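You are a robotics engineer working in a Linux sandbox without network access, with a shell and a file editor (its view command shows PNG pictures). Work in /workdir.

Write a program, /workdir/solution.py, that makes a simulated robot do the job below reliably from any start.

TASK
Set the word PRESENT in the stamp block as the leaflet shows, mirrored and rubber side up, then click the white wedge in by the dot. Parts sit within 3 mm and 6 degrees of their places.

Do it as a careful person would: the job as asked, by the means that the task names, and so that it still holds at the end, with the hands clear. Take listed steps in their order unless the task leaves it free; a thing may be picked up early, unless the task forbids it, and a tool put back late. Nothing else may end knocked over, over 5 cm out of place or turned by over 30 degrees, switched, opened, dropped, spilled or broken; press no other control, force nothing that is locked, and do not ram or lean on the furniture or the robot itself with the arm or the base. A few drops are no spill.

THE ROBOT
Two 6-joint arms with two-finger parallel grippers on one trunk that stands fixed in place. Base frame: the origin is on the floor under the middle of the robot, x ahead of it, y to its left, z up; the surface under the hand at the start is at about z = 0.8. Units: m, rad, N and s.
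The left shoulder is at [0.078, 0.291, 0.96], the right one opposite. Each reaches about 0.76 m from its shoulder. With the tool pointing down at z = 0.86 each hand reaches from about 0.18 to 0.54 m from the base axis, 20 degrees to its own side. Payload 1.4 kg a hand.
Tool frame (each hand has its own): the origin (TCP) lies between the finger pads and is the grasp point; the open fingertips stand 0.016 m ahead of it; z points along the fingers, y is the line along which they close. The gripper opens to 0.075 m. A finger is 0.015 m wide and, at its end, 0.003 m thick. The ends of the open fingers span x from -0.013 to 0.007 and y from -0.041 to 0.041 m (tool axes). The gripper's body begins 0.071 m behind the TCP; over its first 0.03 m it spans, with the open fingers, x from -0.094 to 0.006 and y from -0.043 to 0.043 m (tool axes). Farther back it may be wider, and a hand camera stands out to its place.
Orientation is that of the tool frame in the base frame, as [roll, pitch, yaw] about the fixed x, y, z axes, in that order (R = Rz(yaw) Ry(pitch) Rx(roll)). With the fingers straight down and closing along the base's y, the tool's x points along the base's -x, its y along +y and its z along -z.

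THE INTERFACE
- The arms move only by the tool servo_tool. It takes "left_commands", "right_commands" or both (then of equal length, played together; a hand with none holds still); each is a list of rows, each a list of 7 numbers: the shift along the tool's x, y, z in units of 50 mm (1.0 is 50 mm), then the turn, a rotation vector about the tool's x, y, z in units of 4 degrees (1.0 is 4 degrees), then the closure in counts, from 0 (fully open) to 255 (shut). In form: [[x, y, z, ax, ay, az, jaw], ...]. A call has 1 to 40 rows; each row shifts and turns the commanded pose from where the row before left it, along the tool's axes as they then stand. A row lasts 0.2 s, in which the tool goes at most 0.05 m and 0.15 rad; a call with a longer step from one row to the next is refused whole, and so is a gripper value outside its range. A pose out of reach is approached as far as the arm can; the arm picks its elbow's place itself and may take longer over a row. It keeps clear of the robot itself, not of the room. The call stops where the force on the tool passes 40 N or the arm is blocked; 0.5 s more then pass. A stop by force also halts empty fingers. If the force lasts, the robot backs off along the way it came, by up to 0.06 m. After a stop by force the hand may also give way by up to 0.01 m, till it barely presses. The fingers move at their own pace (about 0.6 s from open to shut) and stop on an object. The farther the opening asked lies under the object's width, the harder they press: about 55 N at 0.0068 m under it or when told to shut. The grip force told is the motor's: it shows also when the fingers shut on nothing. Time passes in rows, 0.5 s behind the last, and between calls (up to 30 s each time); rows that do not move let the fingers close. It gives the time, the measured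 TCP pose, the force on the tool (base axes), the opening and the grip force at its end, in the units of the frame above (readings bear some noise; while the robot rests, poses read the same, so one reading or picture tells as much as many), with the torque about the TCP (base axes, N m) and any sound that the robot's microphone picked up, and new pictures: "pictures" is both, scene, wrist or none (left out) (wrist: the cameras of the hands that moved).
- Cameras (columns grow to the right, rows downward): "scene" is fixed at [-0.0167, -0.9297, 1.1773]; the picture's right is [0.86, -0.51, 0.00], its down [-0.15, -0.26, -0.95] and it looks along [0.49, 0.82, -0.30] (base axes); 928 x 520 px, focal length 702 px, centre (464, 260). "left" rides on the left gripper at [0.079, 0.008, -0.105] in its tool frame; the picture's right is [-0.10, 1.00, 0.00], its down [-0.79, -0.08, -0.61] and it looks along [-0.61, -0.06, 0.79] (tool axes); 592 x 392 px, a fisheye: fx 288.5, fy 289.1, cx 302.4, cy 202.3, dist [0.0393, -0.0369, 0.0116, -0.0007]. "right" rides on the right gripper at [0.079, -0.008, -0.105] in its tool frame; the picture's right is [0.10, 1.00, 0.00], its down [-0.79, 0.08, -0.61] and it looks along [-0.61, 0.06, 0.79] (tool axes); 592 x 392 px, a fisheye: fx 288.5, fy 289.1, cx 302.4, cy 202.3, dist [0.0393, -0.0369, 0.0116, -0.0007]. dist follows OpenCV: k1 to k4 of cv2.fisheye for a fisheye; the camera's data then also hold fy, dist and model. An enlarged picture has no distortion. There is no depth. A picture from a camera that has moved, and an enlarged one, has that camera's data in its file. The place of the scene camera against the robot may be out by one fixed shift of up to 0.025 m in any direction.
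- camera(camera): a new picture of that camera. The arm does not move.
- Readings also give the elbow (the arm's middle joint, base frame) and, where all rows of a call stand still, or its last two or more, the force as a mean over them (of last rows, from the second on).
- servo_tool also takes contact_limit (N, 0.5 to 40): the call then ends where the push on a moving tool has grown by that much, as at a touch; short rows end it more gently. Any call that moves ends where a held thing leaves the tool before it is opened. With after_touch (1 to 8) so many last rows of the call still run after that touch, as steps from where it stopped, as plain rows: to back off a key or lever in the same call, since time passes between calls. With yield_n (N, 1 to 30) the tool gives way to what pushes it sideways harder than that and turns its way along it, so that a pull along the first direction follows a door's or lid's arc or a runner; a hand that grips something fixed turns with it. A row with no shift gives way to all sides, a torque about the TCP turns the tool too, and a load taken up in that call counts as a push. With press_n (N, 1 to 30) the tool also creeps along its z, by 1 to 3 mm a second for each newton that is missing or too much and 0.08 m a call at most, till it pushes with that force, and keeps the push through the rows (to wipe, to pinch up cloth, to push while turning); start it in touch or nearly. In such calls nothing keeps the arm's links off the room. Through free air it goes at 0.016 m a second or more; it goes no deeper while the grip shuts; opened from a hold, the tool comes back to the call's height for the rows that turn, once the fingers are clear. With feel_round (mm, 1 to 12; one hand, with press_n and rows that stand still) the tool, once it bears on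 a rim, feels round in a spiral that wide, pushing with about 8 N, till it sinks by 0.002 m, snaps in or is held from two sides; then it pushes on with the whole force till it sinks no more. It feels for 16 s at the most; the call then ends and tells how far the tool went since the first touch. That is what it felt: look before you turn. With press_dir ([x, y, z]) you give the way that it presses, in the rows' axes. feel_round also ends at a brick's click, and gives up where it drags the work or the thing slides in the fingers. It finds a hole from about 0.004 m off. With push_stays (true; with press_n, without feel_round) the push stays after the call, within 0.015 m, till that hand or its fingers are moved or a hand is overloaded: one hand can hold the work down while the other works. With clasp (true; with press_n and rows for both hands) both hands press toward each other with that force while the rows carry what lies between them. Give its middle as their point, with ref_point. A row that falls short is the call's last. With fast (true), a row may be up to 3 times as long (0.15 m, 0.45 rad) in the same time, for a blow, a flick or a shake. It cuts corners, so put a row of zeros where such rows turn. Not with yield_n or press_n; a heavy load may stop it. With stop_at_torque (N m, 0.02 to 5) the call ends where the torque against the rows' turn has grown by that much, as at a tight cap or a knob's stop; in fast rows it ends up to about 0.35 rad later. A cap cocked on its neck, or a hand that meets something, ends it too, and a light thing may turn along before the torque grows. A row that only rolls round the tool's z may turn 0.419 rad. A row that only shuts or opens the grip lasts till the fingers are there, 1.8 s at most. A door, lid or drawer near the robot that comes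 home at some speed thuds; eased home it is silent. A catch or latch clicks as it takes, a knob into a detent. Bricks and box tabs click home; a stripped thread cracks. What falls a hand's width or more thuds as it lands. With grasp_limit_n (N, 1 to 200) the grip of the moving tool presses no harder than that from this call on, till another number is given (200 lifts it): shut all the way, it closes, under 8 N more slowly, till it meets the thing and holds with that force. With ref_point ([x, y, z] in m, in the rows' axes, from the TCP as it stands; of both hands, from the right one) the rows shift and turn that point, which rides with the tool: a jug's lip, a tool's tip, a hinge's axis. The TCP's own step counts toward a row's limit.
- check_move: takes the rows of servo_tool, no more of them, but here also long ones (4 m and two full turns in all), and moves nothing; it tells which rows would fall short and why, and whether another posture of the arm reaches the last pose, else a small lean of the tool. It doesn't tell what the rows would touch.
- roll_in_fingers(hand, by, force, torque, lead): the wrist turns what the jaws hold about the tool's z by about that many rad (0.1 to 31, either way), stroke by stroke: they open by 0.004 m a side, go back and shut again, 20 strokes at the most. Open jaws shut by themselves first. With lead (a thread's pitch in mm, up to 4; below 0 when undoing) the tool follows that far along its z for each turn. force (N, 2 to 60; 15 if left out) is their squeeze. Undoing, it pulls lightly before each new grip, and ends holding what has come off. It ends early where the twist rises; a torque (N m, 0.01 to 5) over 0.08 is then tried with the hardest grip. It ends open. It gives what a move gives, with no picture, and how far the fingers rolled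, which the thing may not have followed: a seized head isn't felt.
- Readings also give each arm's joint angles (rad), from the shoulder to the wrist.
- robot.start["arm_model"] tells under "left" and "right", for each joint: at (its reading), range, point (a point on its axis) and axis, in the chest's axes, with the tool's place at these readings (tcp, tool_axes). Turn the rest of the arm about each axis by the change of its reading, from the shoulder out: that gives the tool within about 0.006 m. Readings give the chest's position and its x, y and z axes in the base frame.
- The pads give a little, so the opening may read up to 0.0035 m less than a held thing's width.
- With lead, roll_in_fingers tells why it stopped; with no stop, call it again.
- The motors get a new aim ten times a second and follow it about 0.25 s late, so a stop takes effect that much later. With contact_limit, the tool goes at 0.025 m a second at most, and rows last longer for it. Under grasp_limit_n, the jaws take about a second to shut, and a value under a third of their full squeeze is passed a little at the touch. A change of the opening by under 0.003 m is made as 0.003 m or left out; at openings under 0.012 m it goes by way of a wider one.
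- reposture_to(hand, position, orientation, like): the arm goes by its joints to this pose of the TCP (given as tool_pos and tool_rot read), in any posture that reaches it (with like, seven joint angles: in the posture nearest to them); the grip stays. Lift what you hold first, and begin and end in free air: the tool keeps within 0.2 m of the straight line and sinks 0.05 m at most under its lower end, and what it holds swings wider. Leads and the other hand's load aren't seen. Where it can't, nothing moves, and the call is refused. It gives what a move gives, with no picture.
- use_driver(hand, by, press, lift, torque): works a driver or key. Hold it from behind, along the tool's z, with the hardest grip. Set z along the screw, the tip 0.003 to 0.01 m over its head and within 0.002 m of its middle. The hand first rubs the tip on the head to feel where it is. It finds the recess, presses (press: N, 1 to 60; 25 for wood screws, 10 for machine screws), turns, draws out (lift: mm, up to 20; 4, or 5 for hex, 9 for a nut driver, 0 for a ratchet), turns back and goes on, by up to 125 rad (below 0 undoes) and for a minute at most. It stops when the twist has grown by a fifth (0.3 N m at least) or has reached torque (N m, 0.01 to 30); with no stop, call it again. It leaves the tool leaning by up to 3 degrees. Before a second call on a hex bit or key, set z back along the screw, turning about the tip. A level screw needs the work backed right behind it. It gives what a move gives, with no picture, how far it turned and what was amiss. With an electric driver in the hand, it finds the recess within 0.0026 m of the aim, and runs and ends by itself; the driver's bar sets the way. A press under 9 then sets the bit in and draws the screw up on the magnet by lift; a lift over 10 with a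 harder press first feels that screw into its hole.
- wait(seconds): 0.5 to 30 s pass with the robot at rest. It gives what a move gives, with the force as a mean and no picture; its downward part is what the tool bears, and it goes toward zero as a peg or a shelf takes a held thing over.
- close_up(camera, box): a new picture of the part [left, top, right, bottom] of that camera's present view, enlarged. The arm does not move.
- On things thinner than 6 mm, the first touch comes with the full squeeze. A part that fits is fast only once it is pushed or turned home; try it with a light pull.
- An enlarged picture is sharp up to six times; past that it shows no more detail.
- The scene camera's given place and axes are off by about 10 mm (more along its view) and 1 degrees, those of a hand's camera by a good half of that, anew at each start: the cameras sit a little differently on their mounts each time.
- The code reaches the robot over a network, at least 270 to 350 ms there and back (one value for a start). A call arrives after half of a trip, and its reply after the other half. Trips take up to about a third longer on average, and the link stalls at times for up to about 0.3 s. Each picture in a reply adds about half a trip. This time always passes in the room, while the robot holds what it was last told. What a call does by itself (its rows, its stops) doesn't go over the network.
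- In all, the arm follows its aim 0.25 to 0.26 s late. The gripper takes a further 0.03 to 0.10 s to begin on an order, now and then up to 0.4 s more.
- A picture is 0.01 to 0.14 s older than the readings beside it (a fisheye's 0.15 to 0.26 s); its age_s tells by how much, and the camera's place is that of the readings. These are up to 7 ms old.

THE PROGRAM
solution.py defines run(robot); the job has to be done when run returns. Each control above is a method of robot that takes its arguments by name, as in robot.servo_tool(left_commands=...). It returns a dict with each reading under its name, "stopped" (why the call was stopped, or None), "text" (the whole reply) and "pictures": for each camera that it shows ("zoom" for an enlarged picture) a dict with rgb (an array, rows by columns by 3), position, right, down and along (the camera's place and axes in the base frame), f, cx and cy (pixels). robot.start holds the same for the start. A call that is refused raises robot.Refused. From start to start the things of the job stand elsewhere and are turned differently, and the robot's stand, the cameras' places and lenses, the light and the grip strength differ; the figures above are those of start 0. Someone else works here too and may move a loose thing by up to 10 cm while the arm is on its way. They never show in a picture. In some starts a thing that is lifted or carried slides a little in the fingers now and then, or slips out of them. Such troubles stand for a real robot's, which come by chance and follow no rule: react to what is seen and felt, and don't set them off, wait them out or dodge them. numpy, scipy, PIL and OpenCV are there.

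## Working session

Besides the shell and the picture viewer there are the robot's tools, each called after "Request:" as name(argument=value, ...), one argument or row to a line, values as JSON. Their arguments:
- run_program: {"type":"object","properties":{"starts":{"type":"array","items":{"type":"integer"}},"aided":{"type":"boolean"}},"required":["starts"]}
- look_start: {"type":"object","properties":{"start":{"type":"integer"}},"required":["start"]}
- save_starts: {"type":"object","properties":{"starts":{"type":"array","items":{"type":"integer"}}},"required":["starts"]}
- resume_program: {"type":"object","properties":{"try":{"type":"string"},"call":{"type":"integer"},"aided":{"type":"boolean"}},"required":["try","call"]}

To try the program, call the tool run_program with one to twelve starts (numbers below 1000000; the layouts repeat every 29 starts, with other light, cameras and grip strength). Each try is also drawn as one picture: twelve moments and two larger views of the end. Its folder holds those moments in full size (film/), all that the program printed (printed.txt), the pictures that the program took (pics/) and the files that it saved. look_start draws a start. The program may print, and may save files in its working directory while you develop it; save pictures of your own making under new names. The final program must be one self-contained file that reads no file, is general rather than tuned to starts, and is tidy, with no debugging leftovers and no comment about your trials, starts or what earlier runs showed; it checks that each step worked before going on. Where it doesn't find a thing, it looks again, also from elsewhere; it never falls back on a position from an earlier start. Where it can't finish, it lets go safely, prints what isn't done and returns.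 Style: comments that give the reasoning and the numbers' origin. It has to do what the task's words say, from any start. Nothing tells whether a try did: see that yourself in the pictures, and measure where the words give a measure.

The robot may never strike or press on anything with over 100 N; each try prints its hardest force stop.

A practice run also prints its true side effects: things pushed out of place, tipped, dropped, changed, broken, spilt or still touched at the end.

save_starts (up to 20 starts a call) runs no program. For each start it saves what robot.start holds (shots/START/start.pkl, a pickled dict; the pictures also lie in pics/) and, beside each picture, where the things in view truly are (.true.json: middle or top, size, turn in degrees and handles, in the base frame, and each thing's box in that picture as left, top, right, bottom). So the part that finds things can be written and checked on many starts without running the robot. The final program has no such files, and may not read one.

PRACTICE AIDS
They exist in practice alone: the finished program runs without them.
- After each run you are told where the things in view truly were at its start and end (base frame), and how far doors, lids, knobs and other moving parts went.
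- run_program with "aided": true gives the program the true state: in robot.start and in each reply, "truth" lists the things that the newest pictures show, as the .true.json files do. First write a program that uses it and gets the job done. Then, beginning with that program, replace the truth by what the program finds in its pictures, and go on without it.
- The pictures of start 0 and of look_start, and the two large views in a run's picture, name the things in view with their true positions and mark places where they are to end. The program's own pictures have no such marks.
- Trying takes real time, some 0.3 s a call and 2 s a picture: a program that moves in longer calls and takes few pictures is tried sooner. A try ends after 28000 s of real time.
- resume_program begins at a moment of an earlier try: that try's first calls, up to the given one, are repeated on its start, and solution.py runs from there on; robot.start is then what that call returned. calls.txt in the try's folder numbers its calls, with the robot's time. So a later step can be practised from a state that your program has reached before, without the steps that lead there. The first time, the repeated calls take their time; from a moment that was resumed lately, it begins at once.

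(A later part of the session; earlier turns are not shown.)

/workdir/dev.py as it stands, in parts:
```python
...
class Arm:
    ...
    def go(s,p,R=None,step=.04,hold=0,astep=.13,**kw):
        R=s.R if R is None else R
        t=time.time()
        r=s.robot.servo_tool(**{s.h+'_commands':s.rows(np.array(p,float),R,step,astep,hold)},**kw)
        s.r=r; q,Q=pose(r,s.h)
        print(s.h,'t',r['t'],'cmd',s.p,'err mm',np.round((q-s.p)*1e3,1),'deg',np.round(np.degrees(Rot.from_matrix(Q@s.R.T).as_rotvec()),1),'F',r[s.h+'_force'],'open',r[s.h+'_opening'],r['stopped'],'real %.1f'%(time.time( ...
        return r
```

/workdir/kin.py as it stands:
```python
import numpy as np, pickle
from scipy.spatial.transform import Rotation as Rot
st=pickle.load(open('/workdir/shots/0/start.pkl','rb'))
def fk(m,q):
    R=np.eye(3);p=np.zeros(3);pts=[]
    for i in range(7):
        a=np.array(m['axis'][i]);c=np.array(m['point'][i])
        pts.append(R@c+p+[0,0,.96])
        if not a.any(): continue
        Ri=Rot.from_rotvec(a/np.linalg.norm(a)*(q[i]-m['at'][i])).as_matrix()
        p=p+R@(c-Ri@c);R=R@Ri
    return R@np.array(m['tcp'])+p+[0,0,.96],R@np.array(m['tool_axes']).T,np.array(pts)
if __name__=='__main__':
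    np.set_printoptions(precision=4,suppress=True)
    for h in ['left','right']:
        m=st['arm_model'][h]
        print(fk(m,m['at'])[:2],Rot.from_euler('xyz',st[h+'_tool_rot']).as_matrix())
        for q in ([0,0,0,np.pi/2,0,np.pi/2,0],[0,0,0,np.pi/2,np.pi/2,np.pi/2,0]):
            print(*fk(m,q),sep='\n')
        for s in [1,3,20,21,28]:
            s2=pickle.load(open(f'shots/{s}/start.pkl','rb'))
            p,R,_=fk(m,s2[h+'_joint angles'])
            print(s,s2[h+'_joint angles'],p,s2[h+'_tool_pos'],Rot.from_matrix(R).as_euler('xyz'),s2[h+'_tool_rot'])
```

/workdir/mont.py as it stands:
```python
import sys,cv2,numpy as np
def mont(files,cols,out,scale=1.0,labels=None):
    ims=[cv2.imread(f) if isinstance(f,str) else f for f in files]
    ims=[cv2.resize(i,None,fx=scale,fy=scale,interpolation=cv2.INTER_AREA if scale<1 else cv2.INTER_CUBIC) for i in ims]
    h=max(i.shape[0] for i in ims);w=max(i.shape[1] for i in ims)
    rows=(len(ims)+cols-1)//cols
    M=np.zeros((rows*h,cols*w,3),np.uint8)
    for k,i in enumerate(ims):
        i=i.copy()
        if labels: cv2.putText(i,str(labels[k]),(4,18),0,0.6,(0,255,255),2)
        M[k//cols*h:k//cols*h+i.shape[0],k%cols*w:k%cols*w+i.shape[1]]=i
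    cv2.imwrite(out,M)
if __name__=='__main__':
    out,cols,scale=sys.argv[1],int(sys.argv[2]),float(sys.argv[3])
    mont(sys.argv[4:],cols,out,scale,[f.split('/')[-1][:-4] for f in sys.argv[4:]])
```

View /workdir/m1.png

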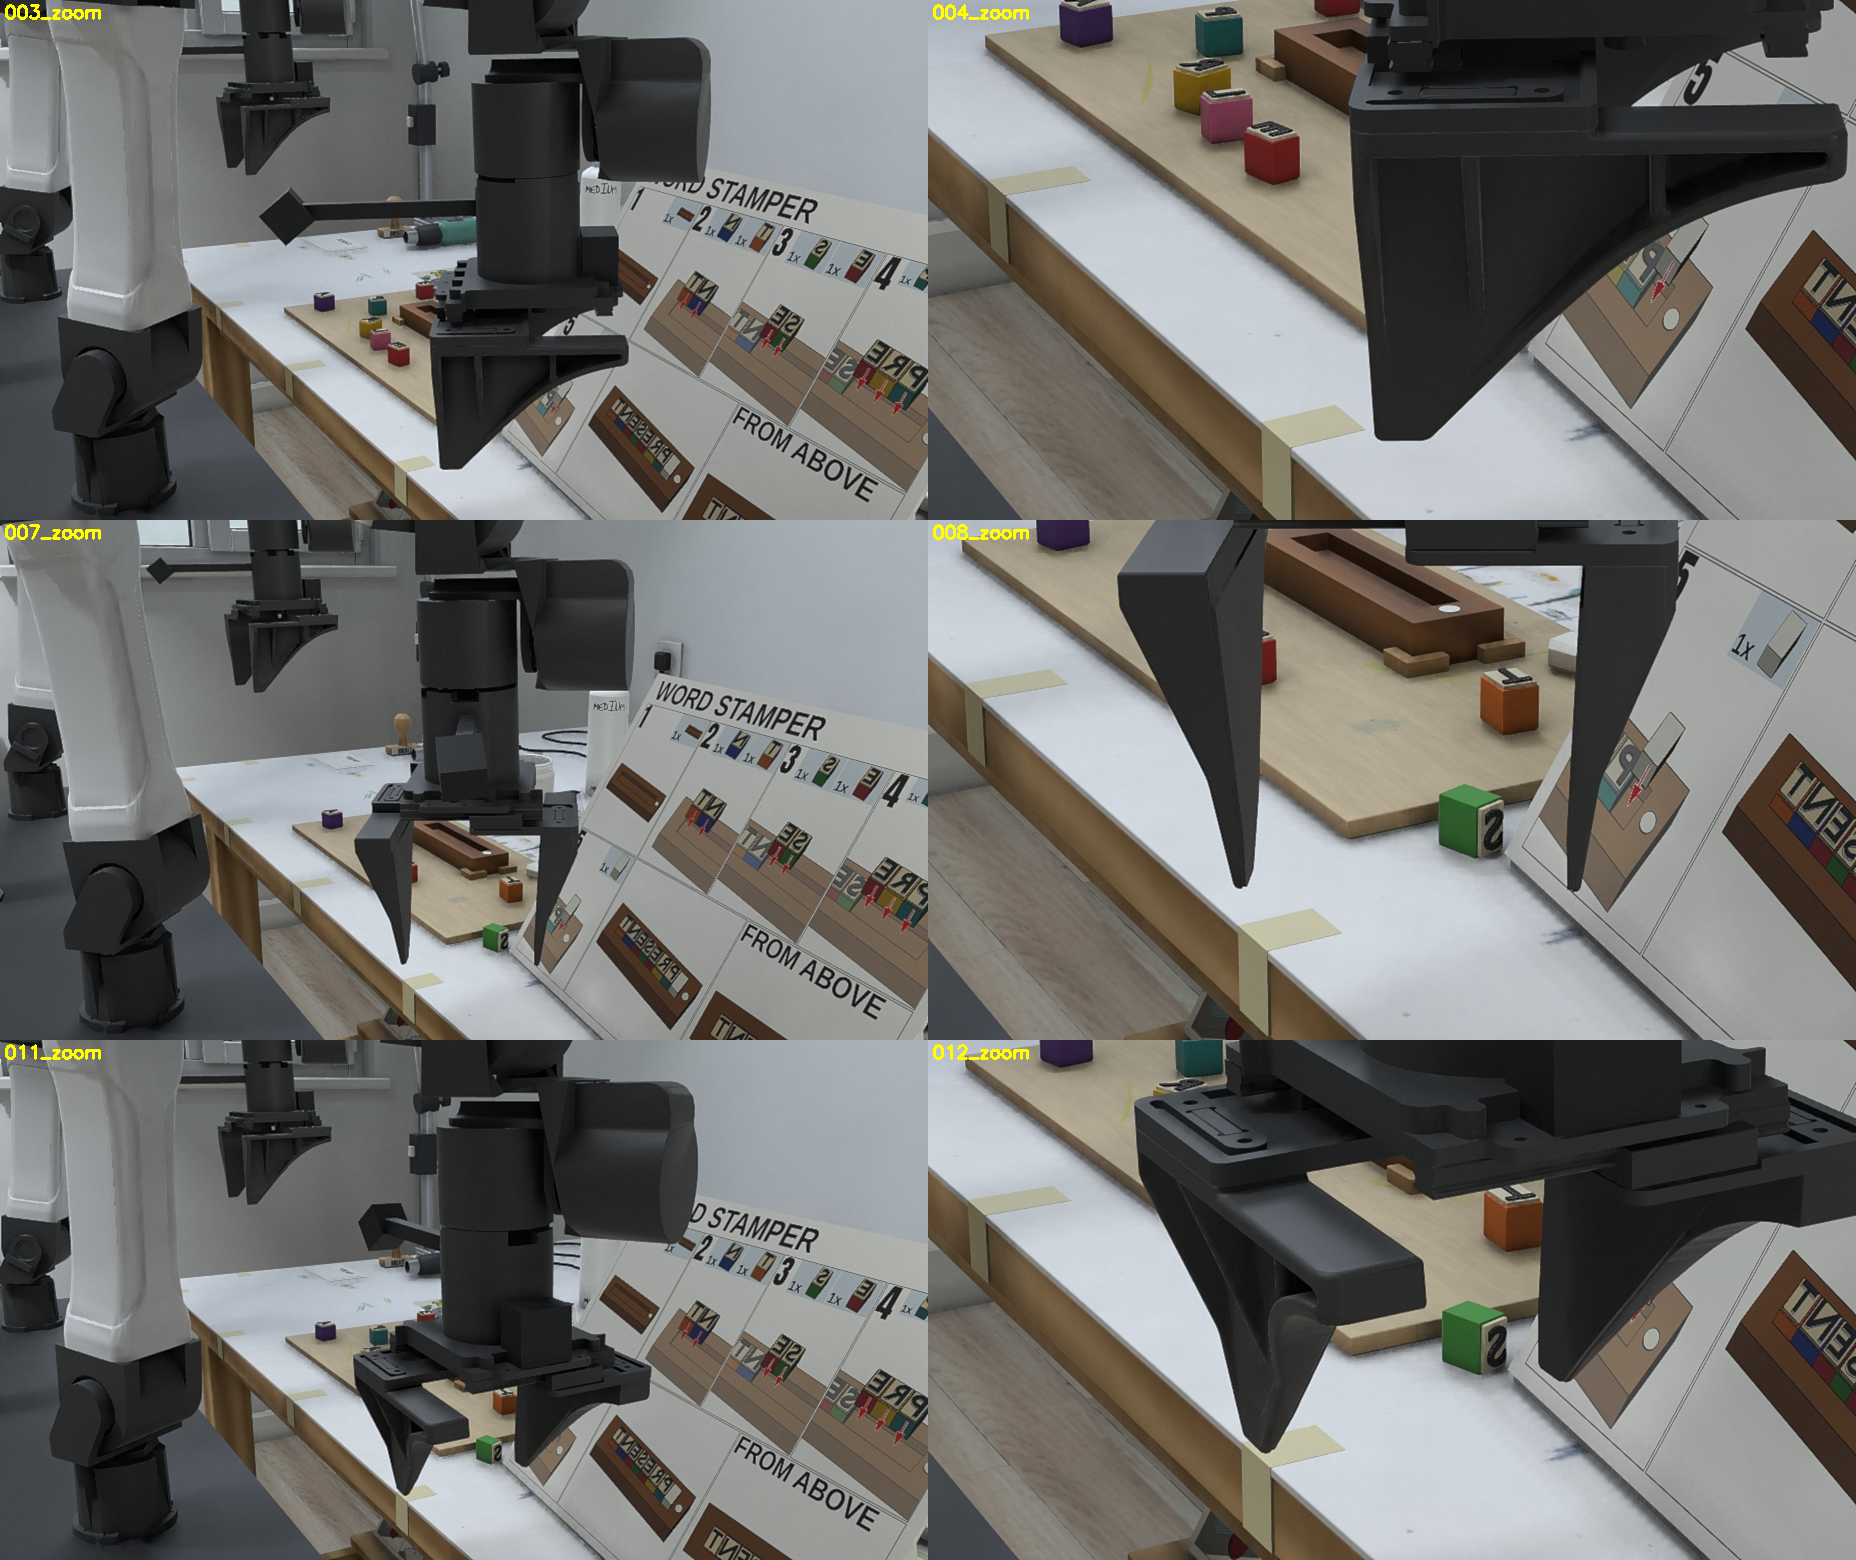

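```bash
cd /workdir
rm m1.png; python3 mont.py m1.png 3 0.8 runs/006_start17/pics/*zoom.png  $(ls runs/006_start17/pics/*_right.png | sed -n 5p) && echo ok
```

```text
ok
```

View /workdir/m1.png

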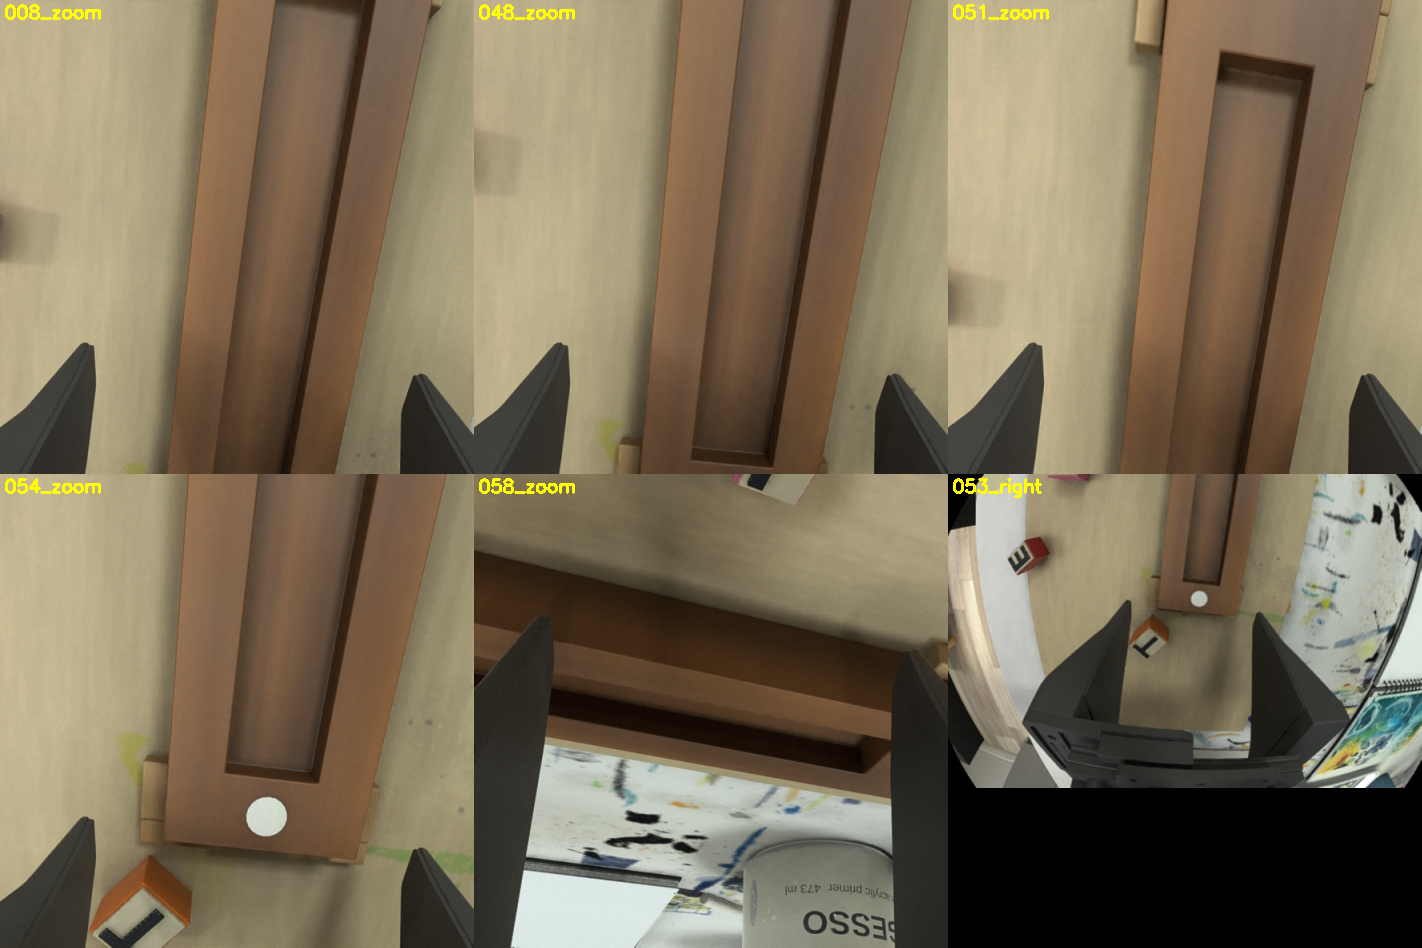

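```bash
cd /workdir; df -h . | tail -1; python3 - <<'E'
import pickle,numpy as np,os
from kin import fk
np.set_printoptions(precision=4,suppress=True,linewidth=170)
from scipy.spatial.transform import Rotation as Rot
M={'left':[],'right':[]}
for s in sorted(map(int,os.listdir('shots'))):
    st=pickle.load(open(f'shots/{s}/start.pkl','rb'))
    for h in M:
        m=st['arm_model'][h]; p,R,pts=fk(m,[0,0,0,np.pi/2,0,np.pi/2,0])
        c=st['pictures'][h]; Rt=Rot.from_euler('xyz',st[h+'_tool_rot']).as_matrix()
        M[h].append(np.r_[st['chest position'],p,pts[5],pts[6],Rt.T@(c['position']-st[h+'_tool_pos']),Rt.T@c['along'],Rt.T@c['right'],c['f'],c['fy'],c['cx'],c['cy'],c['dist']])
for h in M: print(np.mean(M[h],0),np.std(M[h],0),sep='\n')
E
cat > rec.py <<'E'
"""dev wrapper: logs every call+reply (pictures by file reference) and redirects prints to log.txt"""
import pickle,sys,os,glob,time,numpy as np,cv2,traceback
class Rec:
    def __init__(s,robot):
        s._r=robot; s.start=robot.start; s.Refused=robot.Refused; s._f=open('rec.pkl','wb'); s._n=0; s.n=0
        s._dump('start',{},robot.start)
    def _dump(s,name,kw,r):
        r=dict(r); pics={}
        for k,p in r.get('pictures',{}).items():
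            p=dict(p); p['rgb']=cv2.imencode('.png',p['rgb'],[cv2.IMWRITE_PNG_COMPRESSION,1])[1]; pics[k]=p
        r['pictures']=pics
        pickle.dump((name,kw,r),s._f); s._f.flush()
    def note(s,**kw): pickle.dump(('note',kw,{'pictures':{}}),s._f)
    def __getattr__(s,name):
        f=getattr(s._r,name)
        def g(**kw):
            s.n+=1
            try: r=f(**kw)
            except s.Refused as e:
                s._dump(name,kw,{'refused':str(e)}); print('REFUSED',name,e); raise
            s._dump(name,kw,r); return r
        return g
def load(d):
    out=[]
    with open(d+'/rec.pkl','rb') as f:
        while True:
            try: out.append(pickle.load(f))
            except Exception: break
    return out
def decode(r):
    r=dict(r); r['pictures']={k:dict(p,rgb=cv2.imdecode(p['rgb'],1)) for k,p in r['pictures'].items()}; return r
def wrap(fn):
    def run(robot):
        out=sys.stdout; sys.stdout=open('log.txt','w',buffering=1); t=time.time(); c=time.process_time()
        try: fn(Rec(robot))
        except Exception: traceback.print_exc(file=sys.stdout); print(traceback.format_exc()[-600:],file=out)
        finally:
            print('real %.0f s, cpu %.0f s'%(time.time()-t,time.process_time()-c)); sys.stdout.close(); sys.stdout=out
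            print(''.join(open('log.txt').readlines()[-2:])[-300:])
    return run
E
```

```text
/dev/vda        252G  1.6G   80G   2% /
[  0.       0.       0.96     0.5653   0.3      1.24     0.399    0.3      1.3235   0.4343   0.3      1.284    0.0791   0.0078  -0.1046  -0.6092  -0.0596   0.7908
  -0.0976   0.9952  -0.0002 288.5    289.1    302.4    202.3      0.0393  -0.0369   0.0116  -0.0007]
[0.0001 0.0001 0.0001 0.0001 0.     0.0001 0.0001 0.     0.0001 0.     0.     0.0001 0.0012 0.0009 0.0012 0.0009 0.001  0.0006 0.0011 0.0001 0.001  0.     0.     0.
 0.     0.     0.     0.     0.    ]
[  0.       0.       0.96     0.5653  -0.3      1.24     0.399   -0.3      1.3235   0.4343  -0.3      1.284    0.0793  -0.0078  -0.1048  -0.6092   0.0598   0.7908
   0.0976   0.9952  -0.0001 288.5    289.1    302.4    202.3      0.0393  -0.0369   0.0116  -0.0007]
[0.0001 0.0001 0.0001 0.     0.     0.0001 0.0001 0.     0.     0.     0.     0.0001 0.0011 0.001  0.0002 0.0009 0.0013 0.0007 0.0011 0.0001 0.0012 0.     0.     0.
 0.     0.     0.     0.     0.    ]
```

```bash
cd /workdir; cat > core.py <<'E'
import numpy as np, cv2
from scipy.spatial.transform import Rotation as Rot
np.set_printoptions(precision=4,suppress=True,linewidth=170)
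rad=np.radians
def rot(axis,a):
    a=np.asarray(a,float); c,s=np.cos(a),np.sin(a); R=np.zeros(a.shape+(3,3)); i,j=(axis+1)%3,(axis+2)%3
    R[...,axis,axis]=1; R[...,i,i]=R[...,j,j]=c; R[...,j,i]=s; R[...,i,j]=-s
    return R
def frame(R=np.eye(3),p=(0,0,0)):
    R,p=np.asarray(R,float),np.asarray(p,float)
    T=np.zeros(np.broadcast_shapes(R.shape[:-2],p.shape[:-1])+(4,4)); T[...,:3,:3]=R; T[...,:3,3]=p; T[...,3,3]=1
    return T
def inv(T):
    R=np.swapaxes(T[...,:3,:3],-1,-2); return frame(R,-(R@T[...,:3,3:])[...,0])
def apply(T,P): return np.asarray(P)@np.swapaxes(T[...,:3,:3],-1,-2)+T[...,None,:3,3]
def twist(v): v=np.asarray(v,float); return frame(Rot.from_rotvec(v[...,3:]).as_matrix(),v[...,:3])
def untwist(T): return np.concatenate([T[...,:3,3],Rot.from_matrix(T[...,:3,:3]).as_rotvec()],-1)
DOWN=np.diag([-1.,1,-1])
def ori(yaw,tilt): return rot(2,rad(yaw))@rot(1,-rad(tilt))@DOWN
LO=np.array([-2.583,-1.536,.035,-1.536,-1.536,-2.059]);HI=np.array([2.583,2.059,3.054,1.536,1.536,2.059])
L1,FORE,WR,TCP=.264,(.245,.06),.074,np.array([.0439,0,.1663])
FWD=np.array([[0,0,1.],[0,1,0],[-1,0,0]])
def base(h): return np.array([.06,.3 if h=='left' else -.3,.96])
def links(h,q):
    q=np.asarray(q,float)
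    T=[frame(rot(2,q[...,0]),base(h))]
    for axis,k,off in ((1,1,(.02,0,0)),(1,2,(0,0,L1)),(1,3,(FORE[0],0,FORE[1])),(2,4,(WR,0,0))):
        T.append(T[-1]@frame(rot(axis,q[...,k]-(np.pi/2 if k==2 else 0)),off))
    T.append(T[-1]@frame(FWD@rot(2,q[...,5])))
    T.append(T[-1]@frame(p=TCP))
    return T
def fk(h,q): return links(h,q)[-1]
def ik(h,T):
    R=T[...,:3,:3]; w=T[...,:3,3]-R@TCP-base(h)
    a=np.arctan2(w[...,1],w[...,0]); z=(rot(2,-a)@R)[...,2]
    wy=np.arcsin(np.clip(z[...,1],-1,1)); pitch=np.arctan2(-z[...,2],z[...,0])
    r=np.hypot(w[...,0],w[...,1])-.02-WR*np.cos(pitch); hh=w[...,2]+WR*np.sin(pitch)
    d=np.hypot(r,hh); l2=np.hypot(*FORE)
    c=(L1*L1+d*d-l2*l2)/(2*L1*d)
    up=np.arctan2(hh,r)+np.arccos(np.clip(c,-1,1))
    fp=np.arctan2(FORE[1],FORE[0])-np.arctan2(hh-L1*np.sin(up),r-L1*np.cos(up))
    M=np.swapaxes(rot(2,a)@rot(1,pitch)@rot(2,wy)@FWD,-1,-2)@R
    return np.stack([a,np.pi/2-up,np.where(np.abs(c)<1,fp+up,0),pitch-fp,wy,np.arctan2(M[...,1,0],M[...,0,0])],-1)
def margin(q): return np.minimum(np.minimum(q-LO,HI-q).min(-1),q[...,2]-.4)
def joints(h,r):
    q=np.array(r[h+'_joint angles'])[[0,1,3,4,5,6]]; q[4]-=np.pi/2
    return q*([-1,1,1,1,1,-1] if h=='left' else [1,1,1,1,-1,1])
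def reading(h,r): return frame(Rot.from_euler('xyz',r[h+'_tool_rot']).as_matrix(),r[h+'_tool_pos'])
class Arm:
    def __init__(s,robot,h):
        s.robot,s.h,s.jaw,s.r=robot,h,0,robot.start; s.cmd=ik(h,reading(h,s.r))
    @property
    def q(s): return ik(s.h,reading(s.h,s.r))
    def sync(s,q):
        T=fk(s.h,q)
        s.r=s.robot.reposture_to(hand=s.h,position=T[:3,3].tolist(),orientation=Rot.from_matrix(T[:3,:3]).as_euler('xyz').tolist(),like=s.r[s.h+'_joint angles']); s.cmd=np.array(q)
    def play(s,qs,**kw):
        for i in range(0,len(qs),40):
            T=fk(s.h,np.array([s.cmd,*qs[i:i+40]])); d=untwist(inv(T[:-1])@T[1:])
            rows=np.c_[d[:,:3]/.05,np.degrees(d[:,3:])/4,np.full(len(d),s.jaw)]
            s.r=s.robot.servo_tool(**{s.h+'_commands':rows.tolist()},**kw); s.cmd=np.array(qs[i:i+40][-1])
        return s.r
    def line(s,a,b,step=.045,turn=.14):
        n=1
        while True:
            qs=np.linspace(a,b,n+1); T=fk(s.h,qs); d=untwist(inv(T[:-1])@T[1:])
            k=max(np.linalg.norm(d[:,:3],axis=1).max()/step,np.linalg.norm(d[:,3:],axis=1).max()/turn)
            if k<=1: return list(qs[1:])
            n=max(n+1,int(n*k))
    def go(s,*qs,**kw):
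        P=[];a=s.cmd
        for b in qs: P+=s.line(a,b); a=b
        return s.play(P,**kw)
class Cam:
    def __init__(s,p):
        s.rgb=p['rgb']; s.f=np.array([p['f'],p.get('fy',p['f'])]); s.c=np.array([p['cx'],p['cy']]); s.dist=p.get('dist') if p.get('model')=='fisheye' else None
        s.T=frame(Rot.from_matrix(np.c_[p['right'],p['down'],p['along']]).as_matrix(),p['position'])
    def pix(s,P):
        if s.dist is None: return P[...,:2]/np.maximum(P[...,2:],1e-4)*s.f+s.c
        r=np.hypot(P[...,0],P[...,1])+1e-12; t=np.arctan2(r,P[...,2]); t2=t*t; k=s.dist
        return P[...,:2]*(t*(1+t2*(k[0]+t2*(k[1]+t2*(k[2]+t2*k[3]))))/r)[...,None]*s.f+s.c
    def rays(s,uv):
        m=(np.asarray(uv,float)-s.c)/s.f; r=np.linalg.norm(m,axis=-1,keepdims=True)+1e-12
        if s.dist is None: t=np.arctan(r)
        else:
            g=np.linspace(0,1.6,800); k=s.dist; t=np.interp(r,g*(1+k[0]*g**2+k[1]*g**4+k[2]*g**6+k[3]*g**8),g)
        return np.concatenate([m/r*np.sin(t),np.cos(t)],-1)
    def proj(s,P): return s.pix(apply(inv(s.T),P))
def mount(h):
    sg=1 if h=='left' else -1
    z=np.array([-.6092,-.0597*sg,.7908]); x=np.array([-.0976*sg,.9952,0])
    return frame(Rot.from_matrix(np.c_[x,np.cross(z,x),z]).as_matrix(),[.0792,.0078*sg,-.1047])
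E
cat > collect.py <<'E'
from core import *
import os,pickle
def safe(h,q,ey,zmin=.875):
    T=links(h,q); P=np.r_[apply(T[-1],[[0,.04,.016],[0,-.04,.016],[-.09,.06,-.05],[-.09,-.06,-.05],[.1,0,-.11],[.086,0,-.1],[-.044,0,-.18]]),apply(T[3],[[0,0,0],[.074,0,.085]])]
    return margin(q)>.06 and P[:,2].min()>zmin and P[:,1].min()>ey+.055 and not ((P[:,0]>.6)&(P[:,2]<.93)).any()
def run(robot):
    s=int(os.getcwd().split('start')[-1]); rng=np.random.default_rng(s)
    import json
    TR={}
    for c in ['scene','left','right']:
        for t in json.load(open(f'/workdir/shots/{s%29}/pics/000_{c}.true.json'))['things']: TR[(t['name'],tuple(t['centre']))]=t
    pur=[t for t in TR.values() if 'purple' in t['name']][0]['centre']; B=np.array([pur[0]+.09,pur[1]-.19,.833]); ey=B[1]-.27
    parts=[t for t in TR.values() if 'letter' in t['name'] or 'wedge' in t['name']]
    A={h:Arm(robot,h) for h in ('left','right')}
    home={h:ik(h,frame(ori(0,0),[.25,.3 if h=='left' else -.3,1.0])) for h in A}
    def pathok(h,a,b): return all(safe(h,q,ey) for q in np.linspace(a,b,12))
    for h in ('right','left'):
        a=A[h]; T=reading(h,a.r)
        if T[0,3]>.4: T[0,3]=.3; a.go(ik(h,T))
        a.go(home[h]); a.sync(home[h]+[0,0,0,-.01,0,0])
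    done=set()
    for h in ('left','right'):
        a=A[h]; M=mount(h); sg=1 if h=='left' else -1
        a.jaw=0; a.go(a.cmd,a.cmd); robot.camera(camera=h); robot.close_up(camera=h,box=[205,105,405,305])
        a.jaw=255; a.go(a.cmd,a.cmd); robot.close_up(camera=h,box=[255,140,355,240])
        hub=ik(h,frame(ori(-sg*25,10),[B[0]-.1,B[1]+sg*.08,.96])); a.go(hub); robot.camera(camera=h)
        def visit(q):
            if pathok(h,a.cmd,q): a.go(q)
            elif pathok(h,a.cmd,hub) and pathok(h,hub,q): a.go(hub,q)
            else: return False
            return True
        n=0
        for k in range(4000):
            if n>=7: break
            T=frame(ori(rng.uniform(-120,120),rng.uniform(-35,35)),B+[rng.uniform(-.1,.02),rng.uniform(-.1,.1),rng.uniform(.04,.1)])
            q=ik(h,T); P=apply(inv(T@M),B+[[0,.09,0],[0,-.09,0]])
            if not safe(h,q,ey) or (np.abs(P[:,:2]/P[:,2:])>[.9,.55]).any() or (P[:,1]/P[:,2]).mean()>.1: continue
            a.jaw=180
            if visit(q): robot.camera(camera=h); n+=1
        for i,t in enumerate(parts):
            c=np.array(t['centre'])
            if i in done or (h=='left' and c[1]<B[1]-.03): continue
            for rep in range(2 if ('wedge' in t['name'] or t['tilt']) else 1):
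              for k in range(3000):
                T=frame(ori(rng.uniform(-120,120),rng.uniform(-35,35)),c+[rng.uniform(-.06,.06),rng.uniform(-.06,.06),rng.uniform(.05,.08+k*2e-5)])
                q=ik(h,T); P=apply(inv(T@M),c[None])[0]; u=P[:2]/P[2]
                if not safe(h,q,ey,.86) or abs(u[0])>.3+k*2e-4 or not -.5<u[1]<-.08: continue
                a.jaw=120
                if visit(q):
                    cam=Cam(robot.camera(camera=h)['pictures'][h]); u=cam.proj(c[None])[0]
                    u=np.clip(u,60,[532,332]).astype(int).tolist()
                    robot.note(part=t); robot.close_up(camera=h,box=[u[0]-60,u[1]-60,u[0]+60,u[1]+60]); done.add(i); break
        a.go(hub,home[h])
def stick(robot):
    rng=np.random.default_rng(0); h='left'; a=Arm(robot,h); log=[]
    a.sync(ik(h,frame(ori(0,0),[.25,.3,1.0])))
    for T in (frame(ori(70,-20),[.47,.12,.89]),frame(ori(-90,25),[.5,.03,.89])):
        q0=ik(h,T); a.go(q0)
        for mode in ('step','dither','dither2','slow'):
            for k in range(14):
                q=ik(h,frame(p=rng.uniform(-.008,.008,3))@T); c0,r0=a.cmd,a.q
                if mode=='step': a.play([q])
                elif mode=='slow': a.play(list(np.linspace(c0,q,7)[1:]))
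                else:
                    amp=np.array([.012,.02,.035,.03,.02,.02])*(1 if mode=='dither' else 2)
                    a.play([q+amp*f for f in ((1,-.8,.6,-.4,.2,0) if mode=='dither' else (.6,-.55,.5,-.45,.4,-.35,.3,-.25,.2,-.1,0))])
                log.append((mode,c0,r0,q,a.q,a.r[h+'_force'],a.r[h+'_torque']))
    pickle.dump(log,open('stick.pkl','wb'))
E
cat > solution.py <<'E'
import sys,os
sys.path.insert(0,'/workdir')
import rec,collect
run=rec.wrap(collect.stick if os.getcwd().endswith('start9') else collect.run)
E
python3 - <<'E'
from core import *
import pickle
for s in (0,3,20):
  st=pickle.load(open(f'shots/{s}/start.pkl','rb'))
  for h in ('left','right'):
    q=joints(h,st); print(q-ik(h,reading(h,st)), untwist(inv(fk(h,q))@reading(h,st))); assert np.allclose(ik(h,fk(h,q)),q)
E
```

```text
[-0.0003 -0.0017  0.0008 -0.0009 -0.0003  0.0001] [-0.0001  0.0001  0.0002 -0.0011  0.0015 -0.0004]
[ 0.0009 -0.0007  0.0002  0.0008  0.0013 -0.0006] [-0.     -0.0005  0.0001  0.0013  0.0003  0.0015]
[-0.0002  0.0022 -0.002   0.001   0.0009  0.0004] [ 0.0003 -0.0001 -0.      0.001  -0.0011 -0.0006]
[-0.0005 -0.     -0.001  -0.0004 -0.0007  0.0001] [ 0.0005  0.0002  0.0002 -0.0007  0.0015 -0.0006]
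[ 0.0002  0.0006  0.0008 -0.0009 -0.0012  0.0017] [ 0.      0.0001 -0.0003 -0.0006 -0.0011 -0.0015]
[-0.0006  0.0022 -0.0045  0.0027  0.0003  0.    ] [ 0.0003  0.0002  0.0002  0.0003 -0.0003 -0.0006]
```

Request:
run_program(
  starts=[9,0,1,2,3,7,11,17],
)

```text
start 9: the program ran to its end; ended at 48 s after 31 calls; force stops 0; side effects: none; picture: runs/007_start9/film.png
truly, at the start (base frame, m): orange letter stamp middle [0.444, -0.11, 0.821], turned 64.0 degrees; blue letter stamp middle [0.535, -0.189, 0.821], turned 140.0 degrees; red letter stamp middle [0.428, -0.023, 0.821], turned 4.0 degrees; green letter stamp middle [0.4, -0.179, 0.821], turned 89.0 degrees; red letter stamp middle [0.565, 0.188, 0.821], turned -12.0 degrees; yellow letter stamp middle [0.413, 0.115, 0.821], turned -84.0 degrees; teal letter stamp middle [0.495, 0.173, 0.821], turned -24.0 degrees; locking wedge middle [0.512, -0.09, 0.816], turned 4.0 degrees; stamp leaflet middle [0.468, -0.485, 0.933], turned -88.0 degrees; purple letter stamp middle [0.415, 0.23, 0.821], turned -78.0 degrees; pink letter stamp middle [0.413, 0.04, 0.821], turned -95.0 degrees; type board middle [0.475, 0.04, 0.808], turned -90.0 degrees; stamp block middle [0.505, 0.04, 0.821], turned -90.0 degrees; round brush middle [0.44, -0.735, 0.804], turned 95.0 degrees; gesso jar lid middle [0.638, 0.252, 0.807], turned -90.0 degrees; gesso jar middle [0.688, 0.172, 0.843], turned -90.0 degrees
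truly, at the end (base frame, m): orange letter stamp middle [0.444, -0.11, 0.821], turned 64.0 degrees; blue letter stamp middle [0.535, -0.189, 0.821], turned 140.0 degrees; red letter stamp middle [0.428, -0.023, 0.821], turned 4.0 degrees; green letter stamp middle [0.4, -0.179, 0.821], turned 89.0 degrees; red letter stamp middle [0.565, 0.188, 0.821], turned -12.0 degrees; yellow letter stamp middle [0.413, 0.115, 0.821], turned -84.0 degrees; teal letter stamp middle [0.495, 0.173, 0.821], turned -24.0 degrees; locking wedge middle [0.512, -0.09, 0.816], turned 4.0 degrees; stamp block middle [0.505, 0.04, 0.821], turned -90.0 degrees; type board middle [0.475, 0.04, 0.808], turned -90.0 degrees; pink letter stamp middle [0.413, 0.04, 0.821], turned -95.0 degrees; purple letter stamp middle [0.415, 0.23, 0.821], turned -78.0 degrees; gesso jar lid middle [0.638, 0.252, 0.807], turned -90.0 degrees; gesso jar middle [0.688, 0.172, 0.843], turned -90.0 degrees; stamp leaflet middle [0.468, -0.485, 0.933], turned -88.0 degrees; pen cap middle [0.727, 0.239, 0.807], turned 92.0 degrees
^^^^^^^^^^^^^^^^^^^^^^^^^^^^^^^^^^^^^^^^^^^^^^^^^^^^^^^^^^^
  File "/workdir/core.py", line 61, in play
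    s.r=s.robot.servo_tool(**{s.h+'_commands':rows.tolist()},**kw); s.cmd=np.array(qs[i:i+40][-1])
        ~~~~~~~~~~~~~~~~~~^^^^^^^^^^^^^^^^^^^^^^^^^^^^^^^^^^^^^^^^
  File "/workdir/rec.py", line 18, in g
    try: r=f(**kw)
           ~^^^^^^
           ~~~~~~~~~~~~^^
Refused: row 2 steps farther than a row can; nothing moved

Refused: row 2 steps farther than a row can; nothing moved
real 69 s, cpu 0 s

start 0: the program ran to its end; ended at 114 s after 75 calls; force stops 0; side effects: none; picture: runs/007_start0/film.png
truly, at the start (base frame, m): orange letter stamp middle [0.482, -0.13, 0.821], turned 176.0 degrees; blue letter stamp middle [0.534, -0.205, 0.816], turned 43.0 degrees; red letter stamp middle [0.408, -0.021, 0.821], turned 11.0 degrees; green letter stamp middle [0.41, -0.218, 0.811], turned 17.0 degrees; red letter stamp middle [0.563, 0.217, 0.821], turned 88.0 degrees; yellow letter stamp middle [0.422, 0.089, 0.821], turned -71.0 degrees; teal letter stamp middle [0.47, 0.175, 0.821], turned -97.0 degrees; locking wedge middle [0.549, -0.081, 0.816], turned -162.0 degrees; stamp leaflet middle [0.479, -0.461, 0.933], turned -98.0 degrees; purple letter stamp middle [0.415, 0.23, 0.821], turned -78.0 degrees; pink letter stamp middle [0.413, 0.04, 0.821], turned -95.0 degrees; type board middle [0.475, 0.04, 0.808], turned -90.0 degrees; stamp block middle [0.505, 0.04, 0.821], turned -90.0 degrees; round brush middle [0.44, -0.735, 0.804], turned 95.0 degrees; gesso jar lid middle [0.638, 0.252, 0.807], turned -90.0 degrees; gesso jar middle [0.688, 0.172, 0.843], turned -90.0 degrees
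truly, at the end (base frame, m): orange letter stamp middle [0.482, -0.13, 0.821], turned 176.0 degrees; blue letter stamp middle [0.534, -0.205, 0.816], turned 43.0 degrees; red letter stamp middle [0.408, -0.021, 0.821], turned 11.0 degrees; green letter stamp middle [0.41, -0.218, 0.811], turned 17.0 degrees; red letter stamp middle [0.563, 0.217, 0.821], turned 88.0 degrees; yellow letter stamp middle [0.422, 0.089, 0.821], turned -71.0 degrees; teal letter stamp middle [0.47, 0.175, 0.821], turned -97.0 degrees; locking wedge middle [0.549, -0.081, 0.816], turned -162.0 degrees; purple letter stamp middle [0.415, 0.23, 0.821], turned -78.0 degrees; stamp leaflet middle [0.479, -0.461, 0.933], turned -98.0 degrees; pink letter stamp middle [0.413, 0.04, 0.821], turned -95.0 degrees; type board middle [0.475, 0.04, 0.808], turned -90.0 degrees; stamp block middle [0.505, 0.04, 0.821], turned -90.0 degrees; gesso jar lid middle [0.638, 0.252, 0.807], turned -90.0 degrees
real 209 s, cpu 3 s

start 1: the program ran to its end; ended at 112 s after 78 calls; force stops 0; side effects: none; picture: runs/007_start1/film.png
truly, at the start (base frame, m): orange letter stamp middle [0.451, -0.181, 0.821], turned -172.0 degrees; blue letter stamp middle [0.578, -0.277, 0.821], turned -116.0 degrees; red letter stamp middle [0.385, -0.104, 0.821], turned -167.0 degrees; green letter stamp middle [0.35, -0.328, 0.812], turned 126.0 degrees; red letter stamp middle [0.507, 0.122, 0.821], turned -78.0 degrees; yellow letter stamp middle [0.435, -0.005, 0.821], turned 60.0 degrees; teal letter stamp middle [0.455, 0.038, 0.821], turned -82.0 degrees; locking wedge middle [0.597, -0.205, 0.81], turned -2.0 degrees; purple letter stamp middle [0.415, 0.13, 0.821], turned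 -78.0 degrees; stamp leaflet middle [0.484, -0.567, 0.933], turned -92.0 degrees; pink letter stamp middle [0.413, -0.06, 0.821], turned -95.0 degrees; type board middle [0.475, -0.06, 0.808], turned -90.0 degrees; stamp block middle [0.505, -0.06, 0.821], turned -90.0 degrees; gesso jar lid middle [0.638, 0.152, 0.807], turned -90.0 degrees
truly, at the end (base frame, m): orange letter stamp middle [0.451, -0.181, 0.821], turned -172.0 degrees; blue letter stamp middle [0.578, -0.277, 0.821], turned -116.0 degrees; red letter stamp middle [0.385, -0.104, 0.821], turned -167.0 degrees; green letter stamp middle [0.35, -0.328, 0.812], turned 126.0 degrees; red letter stamp middle [0.507, 0.122, 0.821], turned -78.0 degrees; yellow letter stamp middle [0.435, -0.005, 0.821], turned 60.0 degrees; teal letter stamp middle [0.455, 0.038, 0.821], turned -82.0 degrees; locking wedge middle [0.597, -0.205, 0.81], turned -2.0 degrees; purple letter stamp middle [0.415, 0.13, 0.821], turned -78.0 degrees; pink letter stamp middle [0.413, -0.06, 0.821], turned -95.0 degrees; stamp leaflet middle [0.484, -0.567, 0.933], turned -92.0 degrees; type board middle [0.475, -0.06, 0.808], turned -90.0 degrees; stamp block middle [0.505, -0.06, 0.821], turned -90.0 degrees
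real 196 s, cpu 2 s

start 2: the program ran to its end; ended at 134 s after 75 calls; force stops 0; side effects: none; picture: runs/007_start2/film.png
truly, at the start (base frame, m): orange letter stamp middle [0.468, -0.229, 0.821], turned -62.0 degrees; blue letter stamp middle [0.46, -0.318, 0.811], turned -10.0 degrees; red letter stamp middle [0.423, -0.094, 0.821], turned -72.0 degrees; green letter stamp middle [0.378, -0.303, 0.812], turned -28.0 degrees; red letter stamp middle [0.488, 0.14, 0.821], turned -19.0 degrees; yellow letter stamp middle [0.431, -0.014, 0.821], turned -49.0 degrees; teal letter stamp middle [0.452, 0.075, 0.821], turned 31.0 degrees; locking wedge middle [0.589, -0.206, 0.813], turned -2.0 degrees; pink letter stamp middle [0.413, -0.06, 0.821], turned -95.0 degrees; purple letter stamp middle [0.415, 0.13, 0.821], turned -78.0 degrees; type board middle [0.475, -0.06, 0.808], turned -90.0 degrees; stamp block middle [0.505, -0.06, 0.821], turned -90.0 degrees; gesso jar lid middle [0.638, 0.152, 0.807], turned -90.0 degrees
truly, at the end (base frame, m): orange letter stamp middle [0.468, -0.229, 0.821], turned -62.0 degrees; blue letter stamp middle [0.46, -0.318, 0.811], turned -10.0 degrees; red letter stamp middle [0.423, -0.094, 0.821], turned -72.0 degrees; green letter stamp middle [0.378, -0.303, 0.812], turned -28.0 degrees; red letter stamp middle [0.488, 0.14, 0.821], turned -19.0 degrees; yellow letter stamp middle [0.431, -0.014, 0.821], turned -49.0 degrees; teal letter stamp middle [0.452, 0.075, 0.821], turned 31.0 degrees; locking wedge middle [0.589, -0.206, 0.813], turned -2.0 degrees; purple letter stamp middle [0.415, 0.13, 0.821], turned -78.0 degrees; pink letter stamp middle [0.413, -0.06, 0.821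], turned -95.0 degrees; stamp leaflet middle [0.5, -0.55, 0.933], turned -89.0 degrees; type board middle [0.475, -0.06, 0.808], turned -90.0 degrees; stamp block middle [0.505, -0.06, 0.821], turned -90.0 degrees; felt pen middle [0.659, -0.323, 0.806], turned -6.0 degrees
real 227 s, cpu 3 s

start 3: the program ran to its end; ended at 69 s after 49 calls; force stops 0; side effects: none; picture: runs/007_start3/film.png
truly, at the start (base frame, m): orange letter stamp middle [0.448, -0.053, 0.821], turned -70.0 degrees; blue letter stamp middle [0.523, -0.121, 0.821], turned 159.0 degrees; red letter stamp middle [0.342, 0.044, 0.811], turned 105.0 degrees; green letter stamp middle [0.386, -0.163, 0.807], turned -44.0 degrees; red letter stamp middle [0.508, 0.317, 0.821], turned -169.0 degrees; yellow letter stamp middle [0.41, 0.203, 0.821], turned 20.0 degrees; teal letter stamp middle [0.506, 0.231, 0.821], turned -12.0 degrees; locking wedge middle [0.561, -0.001, 0.816], turned -63.0 degrees; stamp leaflet middle [0.431, -0.406, 0.933], turned -90.0 degrees; purple letter stamp middle [0.415, 0.28, 0.821], turned -78.0 degrees; pink letter stamp middle [0.413, 0.09, 0.821], turned -95.0 degrees; type board middle [0.475, 0.09, 0.808], turned -90.0 degrees; stamp block middle [0.505, 0.09, 0.821], turned -90.0 degrees; felt pen middle [0.659, -0.173, 0.806], turned -6.0 degrees; crumpled paper towel middle [0.683, -0.409, 0.818], its own corners [[0.664, -0.377, 0.804], [0.655, -0.425, 0.809], [0.72, -0.419, 0.804], [0.723, -0.389, 0.824]], 41% lying open; felt pen cap middle [0.666, -0.12, 0.806], turned -6.0 degrees
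truly, at the end (base frame, m): orange letter stamp middle [0.448, -0.053, 0.821], turned -70.0 degrees; blue letter stamp middle [0.523, -0.121, 0.821], turned 159.0 degrees; red letter stamp middle [0.342, 0.044, 0.811], turned 105.0 degrees; green letter stamp middle [0.386, -0.163, 0.807], turned -44.0 degrees; red letter stamp middle [0.508, 0.317, 0.821], turned -169.0 degrees; yellow letter stamp middle [0.41, 0.203, 0.821], turned 20.0 degrees; teal letter stamp middle [0.506, 0.231, 0.821], turned -12.0 degrees; locking wedge middle [0.561, -0.001, 0.816], turned -63.0 degrees; stamp leaflet middle [0.431, -0.406, 0.933], turned -90.0 degrees; purple letter stamp middle [0.415, 0.28, 0.821], turned -78.0 degrees; pink letter stamp middle [0.413, 0.09, 0.821], turned -95.0 degrees; type board middle [0.475, 0.09, 0.808], turned -90.0 degrees; stamp block middle [0.505, 0.09, 0.821], turned -90.0 degrees; gesso jar lid middle [0.638, 0.302, 0.807], turned -90.0 degrees
real 132 s, cpu 5 s

start 7: the program ran to its end; ended at 95 s after 61 calls; force stops 0; side effects: none; picture: runs/007_start7/film.png
truly, at the start (base frame, m): orange letter stamp middle [0.497, -0.273, 0.821], turned -112.0 degrees; blue letter stamp middle [0.532, -0.362, 0.81], turned -102.0 degrees; red letter stamp middle [0.456, -0.158, 0.821], turned -51.0 degrees; green letter stamp middle [0.393, -0.319, 0.811], turned -78.0 degrees; red letter stamp middle [0.543, 0.135, 0.812], turned -16.0 degrees; yellow letter stamp middle [0.432, -0.016, 0.821], turned -171.0 degrees; teal letter stamp middle [0.505, 0.023, 0.821], turned 72.0 degrees; locking wedge middle [0.644, -0.26, 0.809], turned 12.0 degrees; stamp leaflet middle [0.512, -0.629, 0.933], turned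 -90.0 degrees; purple letter stamp middle [0.465, 0.08, 0.821], turned -78.0 degrees
truly, at the end (base frame, m): orange letter stamp middle [0.497, -0.273, 0.821], turned -112.0 degrees; blue letter stamp middle [0.532, -0.362, 0.81], turned -102.0 degrees; red letter stamp middle [0.456, -0.158, 0.821], turned -51.0 degrees; green letter stamp middle [0.393, -0.319, 0.811], turned -78.0 degrees; red letter stamp middle [0.543, 0.135, 0.812], turned -16.0 degrees; yellow letter stamp middle [0.432, -0.016, 0.821], turned -171.0 degrees; teal letter stamp middle [0.505, 0.023, 0.821], turned 72.0 degrees; locking wedge middle [0.644, -0.26, 0.809], turned 12.0 degrees; purple letter stamp middle [0.465, 0.08, 0.821], turned -78.0 degrees; pink letter stamp middle [0.463, -0.11, 0.821], turned -95.0 degrees; stamp block middle [0.555, -0.11, 0.821], turned -90.0 degrees; type board middle [0.525, -0.11, 0.808], turned -90.0 degrees; gesso jar lid middle [0.688, 0.102, 0.807], turned -90.0 degrees; gesso jar middle [0.738, 0.022, 0.843], turned -90.0 degrees; spare spray head middle [0.765, 0.12, 0.808], turned -94.0 degrees; pen cap middle [0.777, 0.089, 0.807], turned 92.0 degrees
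real 177 s, cpu 6 s

start 11: the program ran to its end; ended at 126 s after 78 calls; force stops 0; side effects: none; picture: runs/007_start11/film.png
truly, at the start (base frame, m): orange letter stamp middle [0.455, -0.167, 0.821], turned -113.0 degrees; blue letter stamp middle [0.513, -0.222, 0.821], turned -153.0 degrees; red letter stamp middle [0.437, -0.1, 0.821], turned 59.0 degrees; green letter stamp middle [0.379, -0.216, 0.821], turned 38.0 degrees; red letter stamp middle [0.519, 0.145, 0.821], turned -151.0 degrees; yellow letter stamp middle [0.382, 0.063, 0.821], turned -177.0 degrees; teal letter stamp middle [0.47, 0.125, 0.821], turned -97.0 degrees; locking wedge middle [0.613, -0.213, 0.807], turned -29.0 degrees; stamp leaflet middle [0.444, -0.486, 0.933], turned -95.0 degrees; purple letter stamp middle [0.415, 0.18, 0.821], turned -78.0 degrees; pink letter stamp middle [0.413, -0.01, 0.821], turned -95.0 degrees; gesso jar lid middle [0.638, 0.202, 0.807], turned -90.0 degrees; type board middle [0.475, -0.01, 0.808], turned -90.0 degrees; stamp block middle [0.505, -0.01, 0.821], turned -90.0 degrees; round brush middle [0.44, -0.785, 0.804], turned 95.0 degrees
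truly, at the end (base frame, m): orange letter stamp middle [0.455, -0.167, 0.821], turned -113.0 degrees; blue letter stamp middle [0.513, -0.222, 0.821], turned -153.0 degrees; red letter stamp middle [0.437, -0.1, 0.821], turned 59.0 degrees; green letter stamp middle [0.379, -0.216, 0.821], turned 38.0 degrees; red letter stamp middle [0.519, 0.145, 0.821], turned -151.0 degrees; yellow letter stamp middle [0.382, 0.063, 0.821], turned -177.0 degrees; teal letter stamp middle [0.47, 0.125, 0.821], turned -97.0 degrees; locking wedge middle [0.613, -0.213, 0.807], turned -29.0 degrees; purple letter stamp middle [0.415, 0.18, 0.821], turned -78.0 degrees; stamp leaflet middle [0.444, -0.486, 0.933], turned -95.0 degrees; pink letter stamp middle [0.413, -0.01, 0.821], turned -95.0 degrees; type board middle [0.475, -0.01, 0.808], turned -90.0 degrees; stamp block middle [0.505, -0.01, 0.821], turned -90.0 degrees; gesso jar lid middle [0.638, 0.202, 0.807], turned -90.0 degrees; felt pen middle [0.659, -0.273, 0.806], turned -6.0 degrees
real 208 s, cpu 2 s

start 17: the program ran to its end; ended at 134 s after 84 calls; force stops 0; side effects: none; picture: runs/007_start17/film.png
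truly, at the start (base frame, m): orange letter stamp middle [0.475, -0.175, 0.821], turned 140.0 degrees; blue letter stamp middle [0.595, -0.265, 0.816], turned 139.0 degrees; red letter stamp middle [0.381, -0.119, 0.821], turned -56.0 degrees; green letter stamp middle [0.453, -0.303, 0.812], turned 88.0 degrees; red letter stamp middle [0.491, 0.129, 0.821], turned -100.0 degrees; yellow letter stamp middle [0.357, 0.054, 0.812], turned 160.0 degrees; teal letter stamp middle [0.47, 0.075, 0.821], turned -97.0 degrees; locking wedge middle [0.589, -0.225, 0.812], turned -1.0 degrees; purple letter stamp middle [0.415, 0.13, 0.821], turned -78.0 degrees; pink letter stamp middle [0.413, -0.06, 0.821], turned -95.0 degrees; type board middle [0.475, -0.06, 0.808], turned -90.0 degrees; stamp block middle [0.505, -0.06, 0.821], turned -90.0 degrees; gesso jar lid middle [0.638, 0.152, 0.807], turned -90.0 degrees
truly, at the end (base frame, m): orange letter stamp middle [0.475, -0.175, 0.821], turned 140.0 degrees; blue letter stamp middle [0.595, -0.265, 0.816], turned 139.0 degrees; red letter stamp middle [0.381, -0.119, 0.821], turned -56.0 degrees; green letter stamp middle [0.453, -0.303, 0.812], turned 88.0 degrees; red letter stamp middle [0.491, 0.129, 0.821], turned -100.0 degrees; yellow letter stamp middle [0.357, 0.054, 0.812], turned 160.0 degrees; teal letter stamp middle [0.47, 0.075, 0.821], turned -97.0 degrees; locking wedge middle [0.589, -0.225, 0.812], turned -1.0 degrees; purple letter stamp middle [0.415, 0.13, 0.821], turned -78.0 degrees; pink letter stamp middle [0.413, -0.06, 0.821], turned -95.0 degrees; stamp leaflet middle [0.505, -0.544, 0.933], turned -93.0 degrees; type board middle [0.475, -0.06, 0.808], turned -90.0 degrees; stamp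 block middle [0.505, -0.06, 0.821], turned -90.0 degrees; felt pen middle [0.659, -0.323, 0.806], turned -6.0 degrees
real 220 s, cpu 2 s
```

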